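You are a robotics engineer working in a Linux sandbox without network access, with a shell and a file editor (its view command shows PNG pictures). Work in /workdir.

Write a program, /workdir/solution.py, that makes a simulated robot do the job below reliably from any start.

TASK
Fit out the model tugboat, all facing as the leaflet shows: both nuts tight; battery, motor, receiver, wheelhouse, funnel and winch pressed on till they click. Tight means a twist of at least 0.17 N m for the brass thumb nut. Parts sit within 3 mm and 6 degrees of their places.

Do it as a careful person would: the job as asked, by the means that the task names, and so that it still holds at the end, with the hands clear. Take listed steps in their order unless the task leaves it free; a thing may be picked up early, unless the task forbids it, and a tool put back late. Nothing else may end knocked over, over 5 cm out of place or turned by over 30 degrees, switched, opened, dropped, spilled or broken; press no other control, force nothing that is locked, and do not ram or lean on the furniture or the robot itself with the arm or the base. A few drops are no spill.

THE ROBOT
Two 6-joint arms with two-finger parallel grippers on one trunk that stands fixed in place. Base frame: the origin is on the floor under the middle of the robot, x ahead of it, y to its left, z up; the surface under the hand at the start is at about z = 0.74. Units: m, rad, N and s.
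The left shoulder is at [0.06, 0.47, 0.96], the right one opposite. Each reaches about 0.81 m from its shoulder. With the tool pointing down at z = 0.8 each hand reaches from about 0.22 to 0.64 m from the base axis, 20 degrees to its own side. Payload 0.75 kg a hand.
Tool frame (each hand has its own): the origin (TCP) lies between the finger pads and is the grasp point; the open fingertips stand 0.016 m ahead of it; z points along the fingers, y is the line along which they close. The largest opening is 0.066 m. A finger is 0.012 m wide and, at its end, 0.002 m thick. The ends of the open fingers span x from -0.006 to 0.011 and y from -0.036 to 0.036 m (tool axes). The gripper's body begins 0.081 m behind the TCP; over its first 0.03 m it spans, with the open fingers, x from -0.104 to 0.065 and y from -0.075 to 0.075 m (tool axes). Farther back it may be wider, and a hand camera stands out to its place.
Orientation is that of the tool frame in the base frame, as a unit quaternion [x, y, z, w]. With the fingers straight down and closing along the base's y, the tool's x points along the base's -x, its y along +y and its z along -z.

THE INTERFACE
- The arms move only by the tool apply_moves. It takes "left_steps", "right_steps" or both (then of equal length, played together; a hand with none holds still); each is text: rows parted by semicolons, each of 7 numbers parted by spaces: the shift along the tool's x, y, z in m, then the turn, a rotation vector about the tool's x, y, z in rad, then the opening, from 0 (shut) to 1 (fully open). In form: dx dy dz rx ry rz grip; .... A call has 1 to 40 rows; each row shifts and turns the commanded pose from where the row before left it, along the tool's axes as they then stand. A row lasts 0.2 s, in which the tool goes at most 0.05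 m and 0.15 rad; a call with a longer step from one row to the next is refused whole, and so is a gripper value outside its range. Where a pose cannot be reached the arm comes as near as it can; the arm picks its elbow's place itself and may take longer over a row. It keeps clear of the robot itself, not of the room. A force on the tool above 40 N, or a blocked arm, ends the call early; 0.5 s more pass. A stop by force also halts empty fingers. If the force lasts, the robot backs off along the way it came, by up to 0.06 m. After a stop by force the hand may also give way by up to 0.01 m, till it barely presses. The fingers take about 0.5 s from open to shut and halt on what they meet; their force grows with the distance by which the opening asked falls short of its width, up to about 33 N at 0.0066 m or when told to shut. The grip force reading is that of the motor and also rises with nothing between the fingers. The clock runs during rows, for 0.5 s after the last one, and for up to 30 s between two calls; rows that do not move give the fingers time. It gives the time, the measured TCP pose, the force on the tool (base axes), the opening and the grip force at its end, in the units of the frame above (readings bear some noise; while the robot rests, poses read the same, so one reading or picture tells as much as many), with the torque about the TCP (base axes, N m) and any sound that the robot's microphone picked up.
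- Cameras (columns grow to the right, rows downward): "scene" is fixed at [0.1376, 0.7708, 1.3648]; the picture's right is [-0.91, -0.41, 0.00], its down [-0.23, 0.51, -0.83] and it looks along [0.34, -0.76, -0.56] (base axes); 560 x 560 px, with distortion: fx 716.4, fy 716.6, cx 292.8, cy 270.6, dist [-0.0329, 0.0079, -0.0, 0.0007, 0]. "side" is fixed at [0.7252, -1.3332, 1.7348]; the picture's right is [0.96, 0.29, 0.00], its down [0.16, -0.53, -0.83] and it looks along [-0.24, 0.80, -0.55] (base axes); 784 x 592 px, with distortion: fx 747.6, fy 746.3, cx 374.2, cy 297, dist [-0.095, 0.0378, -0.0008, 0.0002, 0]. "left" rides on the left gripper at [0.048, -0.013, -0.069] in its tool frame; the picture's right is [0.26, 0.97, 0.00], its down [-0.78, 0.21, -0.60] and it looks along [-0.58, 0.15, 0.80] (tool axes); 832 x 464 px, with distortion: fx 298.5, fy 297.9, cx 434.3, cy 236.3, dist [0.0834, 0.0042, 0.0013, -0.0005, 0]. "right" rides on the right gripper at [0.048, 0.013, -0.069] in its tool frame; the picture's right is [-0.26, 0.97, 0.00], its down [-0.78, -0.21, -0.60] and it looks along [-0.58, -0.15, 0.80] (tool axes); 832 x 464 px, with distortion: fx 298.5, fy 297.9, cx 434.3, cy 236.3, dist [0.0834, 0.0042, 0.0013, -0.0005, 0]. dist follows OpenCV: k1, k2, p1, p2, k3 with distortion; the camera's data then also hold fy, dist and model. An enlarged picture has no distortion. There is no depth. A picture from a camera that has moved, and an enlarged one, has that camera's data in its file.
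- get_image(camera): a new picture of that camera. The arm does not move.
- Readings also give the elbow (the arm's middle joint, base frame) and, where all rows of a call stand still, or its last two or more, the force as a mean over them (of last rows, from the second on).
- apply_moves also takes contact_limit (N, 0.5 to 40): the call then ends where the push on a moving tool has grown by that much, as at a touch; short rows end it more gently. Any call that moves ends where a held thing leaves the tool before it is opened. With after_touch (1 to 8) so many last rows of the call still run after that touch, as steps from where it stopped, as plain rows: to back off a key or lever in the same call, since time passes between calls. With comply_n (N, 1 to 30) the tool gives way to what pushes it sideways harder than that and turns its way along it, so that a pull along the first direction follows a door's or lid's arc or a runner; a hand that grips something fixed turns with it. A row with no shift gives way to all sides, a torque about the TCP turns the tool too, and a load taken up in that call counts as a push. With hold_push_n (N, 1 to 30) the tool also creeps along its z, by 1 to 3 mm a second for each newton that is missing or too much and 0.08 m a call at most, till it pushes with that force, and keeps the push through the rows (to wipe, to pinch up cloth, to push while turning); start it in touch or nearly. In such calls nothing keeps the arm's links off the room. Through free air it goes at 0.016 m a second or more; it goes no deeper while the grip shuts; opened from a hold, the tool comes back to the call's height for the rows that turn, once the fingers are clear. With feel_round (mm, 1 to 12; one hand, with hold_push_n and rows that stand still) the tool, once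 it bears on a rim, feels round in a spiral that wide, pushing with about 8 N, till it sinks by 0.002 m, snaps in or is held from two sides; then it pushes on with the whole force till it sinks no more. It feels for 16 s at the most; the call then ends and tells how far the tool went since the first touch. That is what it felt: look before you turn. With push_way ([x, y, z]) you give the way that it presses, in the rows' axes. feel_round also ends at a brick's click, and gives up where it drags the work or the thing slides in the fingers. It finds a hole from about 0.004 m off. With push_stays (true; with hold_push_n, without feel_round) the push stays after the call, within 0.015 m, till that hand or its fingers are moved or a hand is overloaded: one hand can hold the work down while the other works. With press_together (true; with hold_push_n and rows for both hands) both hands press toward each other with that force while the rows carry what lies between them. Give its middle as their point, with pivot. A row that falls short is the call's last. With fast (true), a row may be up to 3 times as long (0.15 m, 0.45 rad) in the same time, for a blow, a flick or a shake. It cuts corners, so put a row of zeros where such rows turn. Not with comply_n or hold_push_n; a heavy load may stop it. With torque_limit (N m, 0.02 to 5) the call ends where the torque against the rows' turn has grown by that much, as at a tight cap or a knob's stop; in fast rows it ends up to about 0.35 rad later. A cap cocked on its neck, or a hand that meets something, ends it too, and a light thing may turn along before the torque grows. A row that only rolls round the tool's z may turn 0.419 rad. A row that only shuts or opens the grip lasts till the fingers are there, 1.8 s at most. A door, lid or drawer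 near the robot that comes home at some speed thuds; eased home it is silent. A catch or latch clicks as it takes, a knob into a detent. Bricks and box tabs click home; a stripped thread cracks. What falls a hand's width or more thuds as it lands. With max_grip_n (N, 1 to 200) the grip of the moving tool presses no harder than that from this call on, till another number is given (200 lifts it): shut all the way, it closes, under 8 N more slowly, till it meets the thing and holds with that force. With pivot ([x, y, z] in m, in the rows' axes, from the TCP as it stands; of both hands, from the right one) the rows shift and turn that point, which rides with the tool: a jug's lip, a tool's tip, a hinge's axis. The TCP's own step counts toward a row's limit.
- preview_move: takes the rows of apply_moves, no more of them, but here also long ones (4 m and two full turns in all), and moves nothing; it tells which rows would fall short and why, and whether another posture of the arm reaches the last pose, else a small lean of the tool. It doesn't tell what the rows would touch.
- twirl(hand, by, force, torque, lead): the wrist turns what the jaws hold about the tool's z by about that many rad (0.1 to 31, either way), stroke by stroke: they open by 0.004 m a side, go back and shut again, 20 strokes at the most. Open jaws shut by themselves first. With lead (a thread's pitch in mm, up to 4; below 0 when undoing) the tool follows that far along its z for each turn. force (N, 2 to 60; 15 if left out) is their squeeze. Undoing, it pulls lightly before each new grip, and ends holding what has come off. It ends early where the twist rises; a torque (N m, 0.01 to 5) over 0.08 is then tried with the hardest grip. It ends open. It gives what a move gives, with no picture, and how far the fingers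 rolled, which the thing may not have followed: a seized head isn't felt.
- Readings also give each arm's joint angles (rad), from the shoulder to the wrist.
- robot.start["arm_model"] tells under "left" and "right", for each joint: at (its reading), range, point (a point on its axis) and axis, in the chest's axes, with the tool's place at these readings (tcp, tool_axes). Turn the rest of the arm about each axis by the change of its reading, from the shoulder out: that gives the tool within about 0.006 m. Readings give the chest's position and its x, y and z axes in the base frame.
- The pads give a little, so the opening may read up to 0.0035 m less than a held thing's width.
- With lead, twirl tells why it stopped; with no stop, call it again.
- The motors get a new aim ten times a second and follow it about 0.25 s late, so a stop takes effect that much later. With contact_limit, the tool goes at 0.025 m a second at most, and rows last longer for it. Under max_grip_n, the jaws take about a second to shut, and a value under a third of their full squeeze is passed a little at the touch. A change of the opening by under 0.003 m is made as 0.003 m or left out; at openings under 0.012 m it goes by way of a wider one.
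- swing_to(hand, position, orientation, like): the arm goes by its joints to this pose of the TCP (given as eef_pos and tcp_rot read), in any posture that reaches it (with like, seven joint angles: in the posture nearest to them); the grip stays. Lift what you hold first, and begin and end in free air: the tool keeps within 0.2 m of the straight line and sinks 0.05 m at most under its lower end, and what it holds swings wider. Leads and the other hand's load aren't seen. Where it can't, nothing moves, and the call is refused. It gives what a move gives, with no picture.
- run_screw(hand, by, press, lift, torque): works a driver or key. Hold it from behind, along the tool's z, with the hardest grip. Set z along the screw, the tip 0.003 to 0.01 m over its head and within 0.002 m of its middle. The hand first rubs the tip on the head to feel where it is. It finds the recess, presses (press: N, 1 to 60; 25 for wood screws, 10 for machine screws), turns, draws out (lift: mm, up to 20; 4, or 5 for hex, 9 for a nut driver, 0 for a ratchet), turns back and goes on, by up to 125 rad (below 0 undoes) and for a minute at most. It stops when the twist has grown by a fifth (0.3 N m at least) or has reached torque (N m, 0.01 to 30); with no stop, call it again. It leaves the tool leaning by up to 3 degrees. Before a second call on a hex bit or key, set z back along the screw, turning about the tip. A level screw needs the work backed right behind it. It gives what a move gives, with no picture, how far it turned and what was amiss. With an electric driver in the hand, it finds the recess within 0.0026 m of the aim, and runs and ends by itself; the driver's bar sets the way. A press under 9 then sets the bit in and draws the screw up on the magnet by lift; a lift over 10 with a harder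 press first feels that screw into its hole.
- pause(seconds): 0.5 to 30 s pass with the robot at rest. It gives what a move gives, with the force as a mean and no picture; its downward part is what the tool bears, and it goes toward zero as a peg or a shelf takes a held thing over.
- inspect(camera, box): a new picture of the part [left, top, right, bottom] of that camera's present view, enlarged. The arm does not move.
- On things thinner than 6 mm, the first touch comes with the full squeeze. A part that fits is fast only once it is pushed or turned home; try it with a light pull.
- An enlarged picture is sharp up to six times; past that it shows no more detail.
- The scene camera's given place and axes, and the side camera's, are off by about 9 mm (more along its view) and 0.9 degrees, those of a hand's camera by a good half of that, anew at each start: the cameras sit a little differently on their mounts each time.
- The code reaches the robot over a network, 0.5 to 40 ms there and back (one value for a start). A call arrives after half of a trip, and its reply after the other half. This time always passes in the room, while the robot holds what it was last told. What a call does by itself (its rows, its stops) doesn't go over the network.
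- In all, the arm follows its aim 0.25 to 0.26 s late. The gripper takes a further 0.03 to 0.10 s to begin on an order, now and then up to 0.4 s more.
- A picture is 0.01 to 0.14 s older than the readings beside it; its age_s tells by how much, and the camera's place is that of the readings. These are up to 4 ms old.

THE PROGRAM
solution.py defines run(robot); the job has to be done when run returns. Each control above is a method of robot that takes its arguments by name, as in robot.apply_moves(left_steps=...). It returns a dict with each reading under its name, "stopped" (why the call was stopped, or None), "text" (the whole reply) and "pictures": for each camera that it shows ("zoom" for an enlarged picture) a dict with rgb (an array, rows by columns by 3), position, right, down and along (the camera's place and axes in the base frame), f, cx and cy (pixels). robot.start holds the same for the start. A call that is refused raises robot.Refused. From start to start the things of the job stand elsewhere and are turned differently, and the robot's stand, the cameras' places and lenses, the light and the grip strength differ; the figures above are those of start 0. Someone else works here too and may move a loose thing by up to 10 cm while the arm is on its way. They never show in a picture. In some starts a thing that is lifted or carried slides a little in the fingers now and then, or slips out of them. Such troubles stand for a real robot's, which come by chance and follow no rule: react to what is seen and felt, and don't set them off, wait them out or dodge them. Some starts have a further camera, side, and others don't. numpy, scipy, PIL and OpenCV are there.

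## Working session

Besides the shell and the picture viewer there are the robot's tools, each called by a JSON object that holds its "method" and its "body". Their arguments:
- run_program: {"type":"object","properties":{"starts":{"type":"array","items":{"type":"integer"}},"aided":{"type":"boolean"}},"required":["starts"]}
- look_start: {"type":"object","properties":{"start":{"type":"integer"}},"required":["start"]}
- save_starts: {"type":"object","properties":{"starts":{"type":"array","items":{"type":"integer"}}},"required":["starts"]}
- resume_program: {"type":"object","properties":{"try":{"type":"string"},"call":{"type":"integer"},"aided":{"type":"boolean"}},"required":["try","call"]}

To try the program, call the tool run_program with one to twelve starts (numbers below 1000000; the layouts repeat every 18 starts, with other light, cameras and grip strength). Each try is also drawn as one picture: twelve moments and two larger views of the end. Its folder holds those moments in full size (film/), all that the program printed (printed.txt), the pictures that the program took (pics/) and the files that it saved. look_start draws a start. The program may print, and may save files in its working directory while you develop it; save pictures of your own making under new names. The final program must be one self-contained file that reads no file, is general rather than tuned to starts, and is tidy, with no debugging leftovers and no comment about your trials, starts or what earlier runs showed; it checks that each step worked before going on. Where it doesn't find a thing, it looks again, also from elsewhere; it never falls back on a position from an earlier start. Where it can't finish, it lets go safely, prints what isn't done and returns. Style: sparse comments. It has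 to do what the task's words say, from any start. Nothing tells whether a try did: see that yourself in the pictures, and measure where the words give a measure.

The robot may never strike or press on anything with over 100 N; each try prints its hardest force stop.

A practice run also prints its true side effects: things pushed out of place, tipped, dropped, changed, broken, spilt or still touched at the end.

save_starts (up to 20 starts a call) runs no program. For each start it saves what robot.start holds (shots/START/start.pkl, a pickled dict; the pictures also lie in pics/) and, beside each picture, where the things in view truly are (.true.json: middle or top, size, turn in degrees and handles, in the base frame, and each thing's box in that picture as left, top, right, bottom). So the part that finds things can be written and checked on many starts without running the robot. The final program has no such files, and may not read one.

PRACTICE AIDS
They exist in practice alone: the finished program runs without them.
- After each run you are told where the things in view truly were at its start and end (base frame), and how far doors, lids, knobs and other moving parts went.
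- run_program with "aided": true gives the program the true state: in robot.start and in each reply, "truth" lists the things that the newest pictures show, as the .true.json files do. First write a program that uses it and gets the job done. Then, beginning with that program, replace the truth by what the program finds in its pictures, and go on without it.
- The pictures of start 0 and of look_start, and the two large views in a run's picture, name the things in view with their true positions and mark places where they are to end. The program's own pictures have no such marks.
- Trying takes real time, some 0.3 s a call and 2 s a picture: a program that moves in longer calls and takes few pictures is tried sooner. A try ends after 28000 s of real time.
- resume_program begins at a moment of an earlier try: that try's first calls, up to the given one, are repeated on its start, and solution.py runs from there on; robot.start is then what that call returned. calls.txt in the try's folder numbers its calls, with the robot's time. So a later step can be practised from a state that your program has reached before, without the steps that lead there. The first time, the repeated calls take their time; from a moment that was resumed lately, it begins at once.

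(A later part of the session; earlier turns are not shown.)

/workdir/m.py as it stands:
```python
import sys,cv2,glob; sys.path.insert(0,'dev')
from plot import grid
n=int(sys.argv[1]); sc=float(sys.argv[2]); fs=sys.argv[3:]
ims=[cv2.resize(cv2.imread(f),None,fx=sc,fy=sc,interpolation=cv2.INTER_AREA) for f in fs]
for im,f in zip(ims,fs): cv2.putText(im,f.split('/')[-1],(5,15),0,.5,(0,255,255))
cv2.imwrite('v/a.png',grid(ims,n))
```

View /workdir/runs/048_start96/film.png

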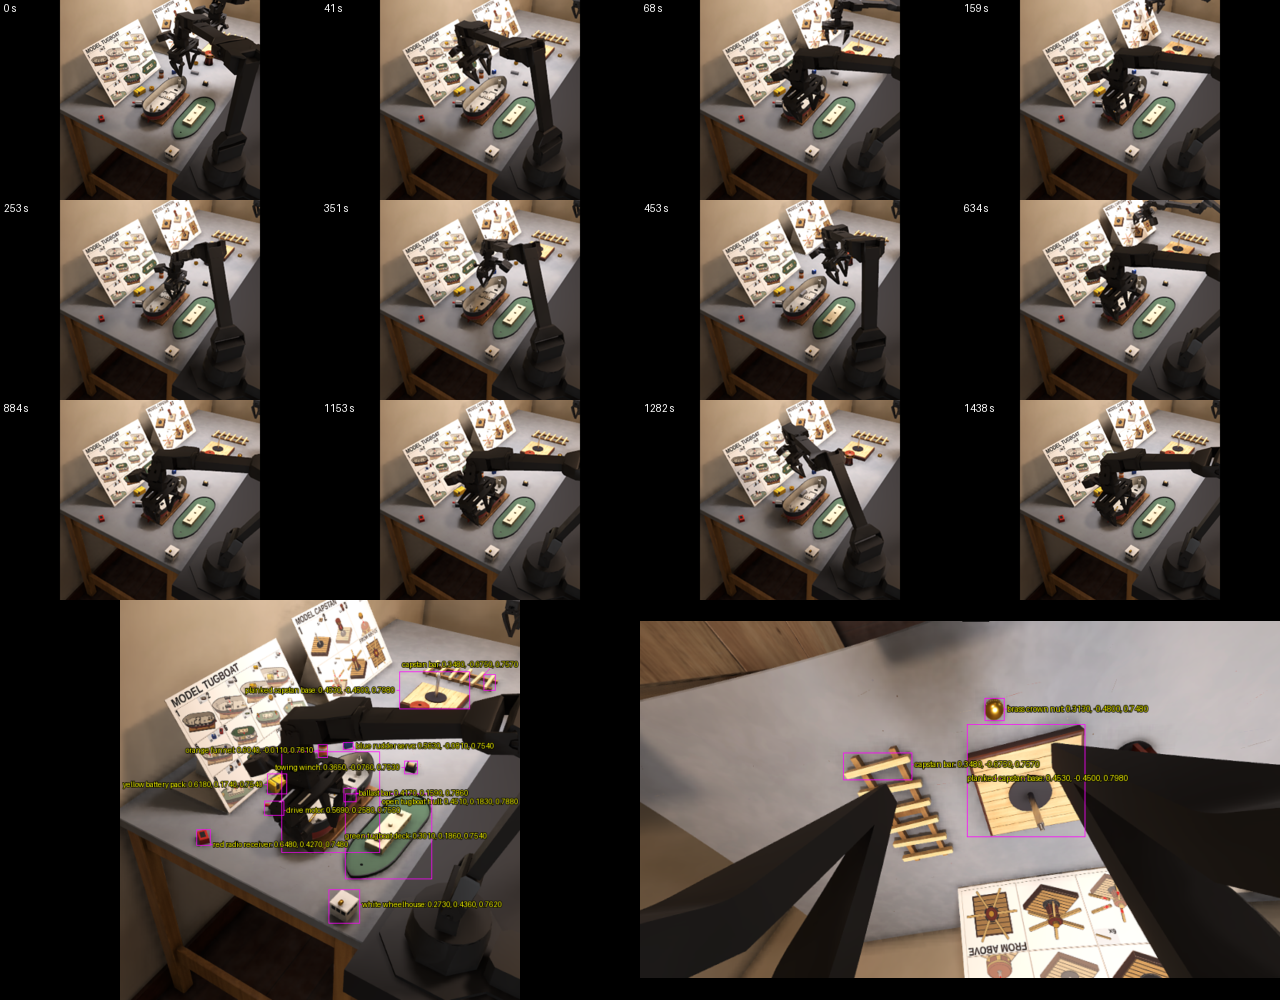

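```bash
cd /workdir; cat src/h_arm.py src/d_chain.py
```

```text
# ---------------------------------------------------------------- an arm

FULL_OPEN = 0.066
TRAVEL = TABLE + 0.22


class Trouble(Exception):
    pass


class Lost(Trouble):
    def __init__(self, thing):
        super().__init__(f'the {thing.kind.name} is not where it was')
        self.thing = thing


def upright(p, yaw=0.0, pitch=0.0):
    """A tool pose with the fingers down; at yaw 0 the camera is on the robot's side and pitch > 0 lifts it."""
    return pose(rot(UP * yaw) @ np.diag([-1.0, 1, -1]) @ rot([0, pitch, 0]), p)


def plumb(T, p):
    """The tool pose at p with the fingers straight down that is turned most like T."""
    return pose(turn_onto(T[:3, 2], -UP) @ T[:3, :3], p)


def raised(T, dz):
    return shift(0, 0, dz) @ T


def line(A, B, step=0.04, turn=0.12):
    d = gap(A, B)
    n = int(max(norm(d[:3]) / step, norm(d[3:]) / turn)) + 1
    return [nudge(A, d * (i + 1) / n) for i in range(n)]


class Arm:
    """Poses are true ones, except for read (what the motors tell) and aim (what they were told).
    After a push or a stop the aim is adrift: known only roughly."""

    held, snapped, jolted = None, False, False

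    def __init__(self, robot, side):
        self.robot, self.side = robot, side
        self.chain = Chain(robot.start['arm_model'][side], robot.start['chest position'])
        self.note(robot.start)
        self.calibration = Calibration(self.chain, inv(self.read) @ View(robot.start['pictures'][side]).given)
        self.aim, self.adrift, self.opening = self.read, True, self.width
        self.swing(raised(self.read, 0.01))

    def note(self, reply):
        self.reply = reply
        self.snapped |= 'snap' in reply['text']
        self.jolted |= 'passed its limit' in str(reply['stopped']) or 'thud' in reply['text']
        self.halted = bool(reply['stopped']) or 'out of reach' in reply['text']
        self.read = pose(Rotation.from_quat(reply[self.side + '_tcp_rot']).as_matrix(), reply[self.side + '_eef_pos'])
        self.q = self.chain.angles(self.read)
        self.width = reply[self.side + '_width']
        self.force = np.array(reply.get(self.side + '_mean force', reply[self.side + '_force']))

    @property
    def T(self):
        return self.calibration.tool(self.q)

    def reading_for(self, T):
        return self.chain.tool(self.calibration.reading_for(self.chain.within(T)))

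    def aim_for(self, T):
        """The aim that brings the sinking hand to T."""
        read = self.reading_for(T)
        out = read[:2, 3] - self.chain.shoulder[:2]
        return self.chain.within(shift(*(out * 0.004), 0.012 * norm(out)) @ read)

    def swing(self, aim):
        with contextlib.suppress(self.robot.Refused):
            self.note(self.robot.swing_to(hand=self.side, position=aim[:3, 3].tolist(), like=self.chain.posture(aim),
                                          orientation=Rotation.from_matrix(aim[:3, :3]).as_quat().tolist()))
            self.aim, self.adrift = aim, False
        self.check_hold()

    def play(self, aims=(), rest=2, **options):
        """Leads the aim through poses; False if the robot stopped on the way."""
        rows = []
        for aim in aims:
            for T in line(self.aim, aim, 0.048, 0.145):
                rows.append(np.round(gap(self.aim, T), 6))
                self.aim = nudge(self.aim, rows[-1])
        rows += [np.zeros(6)] * rest
        grip = min(self.opening / FULL_OPEN, 1)
        for i in range(0, len(rows), 40):
            text = ';'.join(' '.join(f'{v:.6f}' for v in (*row, grip)) for row in rows[i:i + 40])
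            self.note(self.robot.apply_moves(**{self.side + '_steps': text}, **options))
            if self.halted:
                self.aim, self.adrift = self.read, True
                break
        self.check_hold()
        return not self.halted

    def check_hold(self):
        thing = self.held
        if thing:
            thing.T = self.T @ self.grip
            if self.width < self.grasp.width - 5 * MM or 'left the tool' in str(self.reply['stopped']):
                self.held, thing.fallen = None, True
                raise Lost(thing)

    def travel(self, T, heights=lambda way: TRAVEL, pace=0.04):
        """Up, across and down to T; heights tells how high each pose of the way across has to be."""
        for _ in range(3):
            start = self.T
            turn = np.abs(self.chain.angles(start) - self.chain.angles(T)).max() + norm(start[:3, 2] - T[:3, 2])
            count = int(max(norm(start[:2, 3] - T[:2, 3]) / pace, turn / 0.13)) + 2
            way = self.chain.between(start, T, np.linspace(0, 1, count))
            way[:, 2, 3] = np.maximum(way[:, 2, 3], heights(way))
            if self.adrift:
                lift = line(self.aim, raised(self.aim, way[0, 2, 3] - start[2, 3]), pace)
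                self.play(self.chain.within(np.array(lift)))
                self.swing(self.chain.within(raised(self.read, 0.015)))
            near = raised(T, min(way[-1, 2, 3] - T[2, 3], 0.06))
            poses = [X for A, B in itertools.pairwise([self.T, *way]) for X in line(A, B, pace * 1.2, 0.14)]
            if self.play([self.aim_for(X) for X in poses + line(way[-1], near, 0.022) + line(near, T, 0.013)]):
                return
            if self.reply['stopped']:
                break
        raise Trouble('the hand is held up on its way')

    def descend(self, T):
        self.play(line(self.aim, self.aim_for(T), 0.015))

    def step(self, T, drop, point):
        """Sinks by drop while a point of the hand moves over its place at T. The sticky elbow is spared."""
        now = self.T
        error = gap(now @ point, raised(T, apply(now, point[:3, 3])[2] - apply(T, point[:3, 3])[2]) @ point)
        J = adjoint(inv(point)) @ self.chain.slopes(self.q + self.calibration.x[:6])
        weight = np.linalg.inv(spread(0.4, 0.4, 0.4, 0.6, 0.6, 0.3))
        turn = np.linalg.solve(J.T @ weight @ J + np.diag([0, 0, 0.01 ** -2, 0, 0, 0]), J.T @ weight @ error)
        aim = raised(self.chain.tool(self.chain.angles(self.aim) + 0.8 * turn), -drop)
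        return self.play(line(self.aim, self.chain.within(aim), 0.008))

    def lower(self, T, point, tolerance, clear=0.0):
        """Brings the hand down to T in shrinking steps, or till it is held up.
        It stays clear above T while it is far off to the side."""
        owed = 0
        for count in range(12):
            error = (self.T @ point - T @ point)[:3, 3]
            off = max(norm(error[:2]), abs(gap(T, self.T)[5]) * 0.03)
            log('   lower', np.round(error / MM, 1), np.round(gap(T, self.T)[3:] / DEG, 1), round(owed / MM, 1), self.force[2])
            held_up = owed > 24 * MM or owed > 2 * MM and self.force[2] > 7
            if held_up or error[2] < 1.2 * MM and (off < tolerance or count > 7):
                break
            drop = max(error[2], 0) * (0.55 if error[2] > 4 * MM else 0.9)
            if off > 2.5 * tolerance and count < 5:
                drop = np.clip(0.6 * (error[2] - clear), 0, drop)
            before = self.read[2, 3]
            if not self.step(T, drop, point):
                raise Trouble('the hand met something on its way down')
            owed = 0 if before - self.read[2, 3] > 1.5 * MM else owed + drop

    def unstick(self):
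        """The aim at which the shoulder, having last sunk, is about to rise."""
        out = norm(self.read[:2, 3] - self.chain.shoulder[:2])
        return self.chain.tool(self.chain.angles(self.aim) - [0, 0.045 * out, 0.006, 0, 0, 0])

    def rise(self, height, speed=0.012):
        start = self.unstick()
        way = np.array([start, *line(start, raised(start, height), speed)])
        return self.play(self.chain.within(way))

    def push(self, force, aims=(), rest=2, **options):
        """Bears straight down."""
        self.play(aims, rest, hold_push_n=force, push_way=np.round(-self.T[2, :3], 4).tolist(), **options)
        self.aim, self.adrift = self.read, True

    def relax(self):
        """Gives way to what pushes the hand sideways, which would make a finger rub on its way out."""
        for _ in range(4):
            force, out = self.force[:2], self.read[:2, 3] - self.chain.shoulder[:2]
            if norm(force) > 3.5:
                log('   relax', self.force)
                self.play([shift(*(1.3 * force - out * (force @ out) / (out @ out)) * MM, 0) @ self.aim], rest=3)

    def roll(self, angle, **options):
        return self.play([self.aim @ flat((0, 0, 0), angle * share / 3) for share in (1, 2, 3)], **options)

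    def open(self, opening, **options):
        self.opening = min(opening, FULL_OPEN)
        self.play(rest=3, **options)

    def picture(self, box=None):
        if box is None:
            view = View(self.robot.get_image(camera=self.side)['pictures'][self.side])
        else:
            view = View(self.robot.inspect(camera=self.side, box=[int(v) for v in box])['pictures']['zoom'])
        view.arm, view.width, view.q = self, self.width, self.q
        return view



# ---------------------------------------------------------------- arm geometry

def turns_about(axis, angle):
    i, j = (axis + 1) % 3, (axis + 2) % 3
    R = np.zeros((*np.shape(angle), 3, 3))
    R[..., axis, axis] = 1
    R[..., i, i] = R[..., j, j] = np.cos(angle)
    R[..., j, i] = np.sin(angle)
    R[..., i, j] = -np.sin(angle)
    return R


class Chain:
    """Waist, shoulder, elbow, forearm roll, wrist bend and wrist roll; all at 0, the arm lies along x."""

    AXES = (2, 1, 1, 0, 1, 0)
    MARGINS = np.array([0.1, 0.015, 0.1, 0.15, 0.12, 0.15])
    TOOL = np.array([[0.0, 0, 1], [0, 1, 0], [-1, 0, 0]])

    def __init__(self, model, chest):
        moving = np.ptp(model['range'], axis=1) > 0.1
        point, axis, at, limits = (np.array(model[k])[moving] for k in ('point', 'axis', 'at', 'range'))
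        self.shoulder = point[1] + chest
        self.links = np.array([0, norm(point[2] - point[1]), norm(point[4] - point[2]), 0,
                               norm(model['tcp'] - point[4]), 0])
        self.reach = self.links[1] + self.links[2] - 0.011
        q = self.angles(pose(np.array(model['tool_axes']).T, np.add(model['tcp'], chest)))
        sense = np.sign((self.frames(q)[1] * axis).sum(1))
        limits = np.sort(q[:, None] + sense[:, None] * (limits - at[:, None]))
        limits[5] -= 2 * np.pi * np.round(limits[5].mean() / (2 * np.pi))
        limits[4, 0] = 0.2
        self.limits, self.moving, self.sense = limits, moving, sense
        self.zero = wrap(at - sense * q)

    def posture(self, T):
        """The robot's own seven joint angles for a pose."""
        joints = np.zeros(len(self.moving))
        joints[self.moving] = self.zero + self.sense * self.angles(T)
        return joints.tolist()

    def frames(self, q):
        """The tool's pose, and each joint's axis and place."""
        R, p, axes, places = np.eye(3), self.shoulder, [], []
        for k, axis in enumerate(self.AXES):
            R = R @ turns_about(axis, q[..., k])
            axes.append(R[..., axis])
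            places.append(p + 0 * axes[-1])
            p = p + R[..., 0] * self.links[k]
        T = np.tile(np.eye(4), (*q.shape[:-1], 1, 1))
        T[..., :3, :3], T[..., :3, 3] = R @ self.TOOL, p
        return T, np.stack(axes, -2), np.stack(places, -2)

    def tool(self, q):
        return self.frames(q)[0]

    def slopes(self, q):
        """The tool's motion in its own axes for a turn of each joint."""
        T, axes, places = self.frames(q)
        return np.c_[np.cross(axes, T[:3, 3] - places) @ T[:3, :3], axes @ T[:3, :3]].T

    def angles(self, T):
        """Joint angles with the elbow up and the wrist bent down; a straight arm where T is too far."""
        a, b = self.links[1:3]
        w = T[..., :3, 3] - T[..., :3, 2] * self.links[4] - self.shoulder
        d = np.clip(norm(w), 0.05, a + b - 1e-9)
        waist = np.arctan2(w[..., 1], w[..., 0])
        shoulder = np.arctan2(-w[..., 2], norm(w[..., :2])) - np.arccos((a * a + d * d - b * b) / (2 * a * d))
        elbow = np.arccos((d * d - a * a - b * b) / (2 * a * b))
        M = turns_about(1, -shoulder - elbow) @ turns_about(2, -waist) @ T[..., :3, :3] @ self.TOOL.T
        return np.stack([waist, shoulder, elbow, np.arctan2(M[..., 1, 0], -M[..., 2, 0]),
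                         np.arccos(np.clip(M[..., 0, 0], -1, 1)), np.arctan2(M[..., 0, 1], M[..., 0, 2])], -1)

    def slack(self, T):
        """How far the wrist stays inside its reach."""
        return self.reach - norm(T[..., :3, 3] - T[..., :3, 2] * self.links[4] - self.shoulder)

    def allows(self, T, give=0.0):
        q, margins = self.angles(T), self.MARGINS * (1 - give / 3)
        inside = (q > self.limits[:, 0] + margins) & (q < self.limits[:, 1] - margins)
        return (self.slack(T) >= -3 * MM * give) & inside.all(-1)

    def within(self, T):
        """Poses drawn in, on the level, as far as the reach demands, and kept off the joints' ends."""
        w = T[..., :3, 3] - T[..., :3, 2] * self.links[4] - self.shoulder
        room = np.sqrt(np.maximum((self.reach + 0.005) ** 2 - w[..., 2] ** 2, 0.01))
        T = T.copy()
        T[..., :2, 3] -= w[..., :2] * np.maximum(1 - room / norm(w[..., :2]), 0)[..., None]
        low, high = self.limits.T
        return self.tool(np.clip(self.angles(T), low + self.MARGINS / 4, high - self.MARGINS / 4))

    def between(self, A, B, s):
        """Poses on a straight way from A to B on which the wrist stays within its range."""
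        even = self.angles(A) + s[:, None] * (self.angles(B) - self.angles(A))
        T = self.tool(even)
        T[:, :3, 3] = A[:3, 3] + s[:, None] * (B - A)[:3, 3]
        q = self.angles(self.within(T))
        q[:, 5] = even[:, 5]
        return self.tool(q)

    def loads(self, q):
        """Rough torques of the hand's weight on the three wrist joints."""
        T, axes, places = self.frames(q)
        return axes[3:] @ np.cross(apply(T, (-0.005, 0, -0.11)) - places[4], -8 * UP)
```

```bash
cd /workdir; cat dev/t23.py; cat dev/full.py; cd dev; python3 t23.py 048_start96 163 169 175 177 184 186; cd ..; ls runs/048_start96/pics | sed -n 60,100p; for c in 169 175 177; do cat runs/048_start96/pics/*$c*.json | head -c 600; echo; done
```

```text
from t20 import *
run=f'/workdir/runs/{sys.argv[1]}'; V=views_of(run); fs=[V[int(n)] for n in sys.argv[2:]]
for n,f in zip(sys.argv[2:],fs): d=json.load(open(f[:-3]+'json')); print(n,os.path.basename(f),d['position'],d['along'])
os.system('cd /workdir; python3 m.py 2 0.7 '+' '.join(fs))
import sys; sys.path.insert(0,'/workdir/dev')
from harness import *
import resource
def run(robot):
    openlog(); job=Job(Proxy(robot)); job.prepare(); save(job,'found'); log('mem',resource.getrusage(0).ru_maxrss//1024)
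    try: steps(job,KINDS)
    except Trouble as e: log('GAVE UP',e); print('GAVE UP',e)
    job.withdraw(); left=[k.name for k,_ in job.pending()]; log('undone',left,'t',round(time.time()-T0),'mem',resource.getrusage(0).ru_maxrss//1024); print('undone',left)
163 191_left.png [0.5159, 0.1665, 0.925] [-0.4515, -0.1718, -0.8756]
169 198_right.png [0.6616, -0.4817, 0.8804] [0.8749, 0.1575, -0.4581]
175 205_left.png [0.4271, 0.1538, 1.0304] [0.2915, 0.2301, -0.9285]
177 207_left.png [0.2744, 0.1414, 1.0259] [0.2926, 0.2315, -0.9278]
184 215_left.png [0.4311, 0.1504, 1.0322] [0.2848, 0.2311, -0.9302]
186 218_left.png [0.2755, 0.1412, 1.027] [0.2874, 0.2275, -0.9305]
082_right.png
098_left.json
098_left.png
105_left.json
105_left.png
108_left.json
108_left.png
110_left.json
110_left.png
125_left.json
125_left.png
131_right.json
131_right.png
140_right.json
140_right.png
157_left.json
157_left.png
176_left.json
176_left.png
180_left.json
180_left.png
182_left.json
182_left.png
191_left.json
191_left.png
198_right.json
198_right.png
205_left.json
205_left.png
207_left.json
207_left.png
215_left.json
215_left.png
218_left.json
218_left.png
226_left.json
226_left.png
228_left.json
228_left.png
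236_left.json
236_left.png


cat: 'runs/048_start96/pics/*169*.json': No such file or directory
cat: 'runs/048_start96/pics/*175*.json': No such file or directory
cat: 'runs/048_start96/pics/*177*.json': No such file or directory
```

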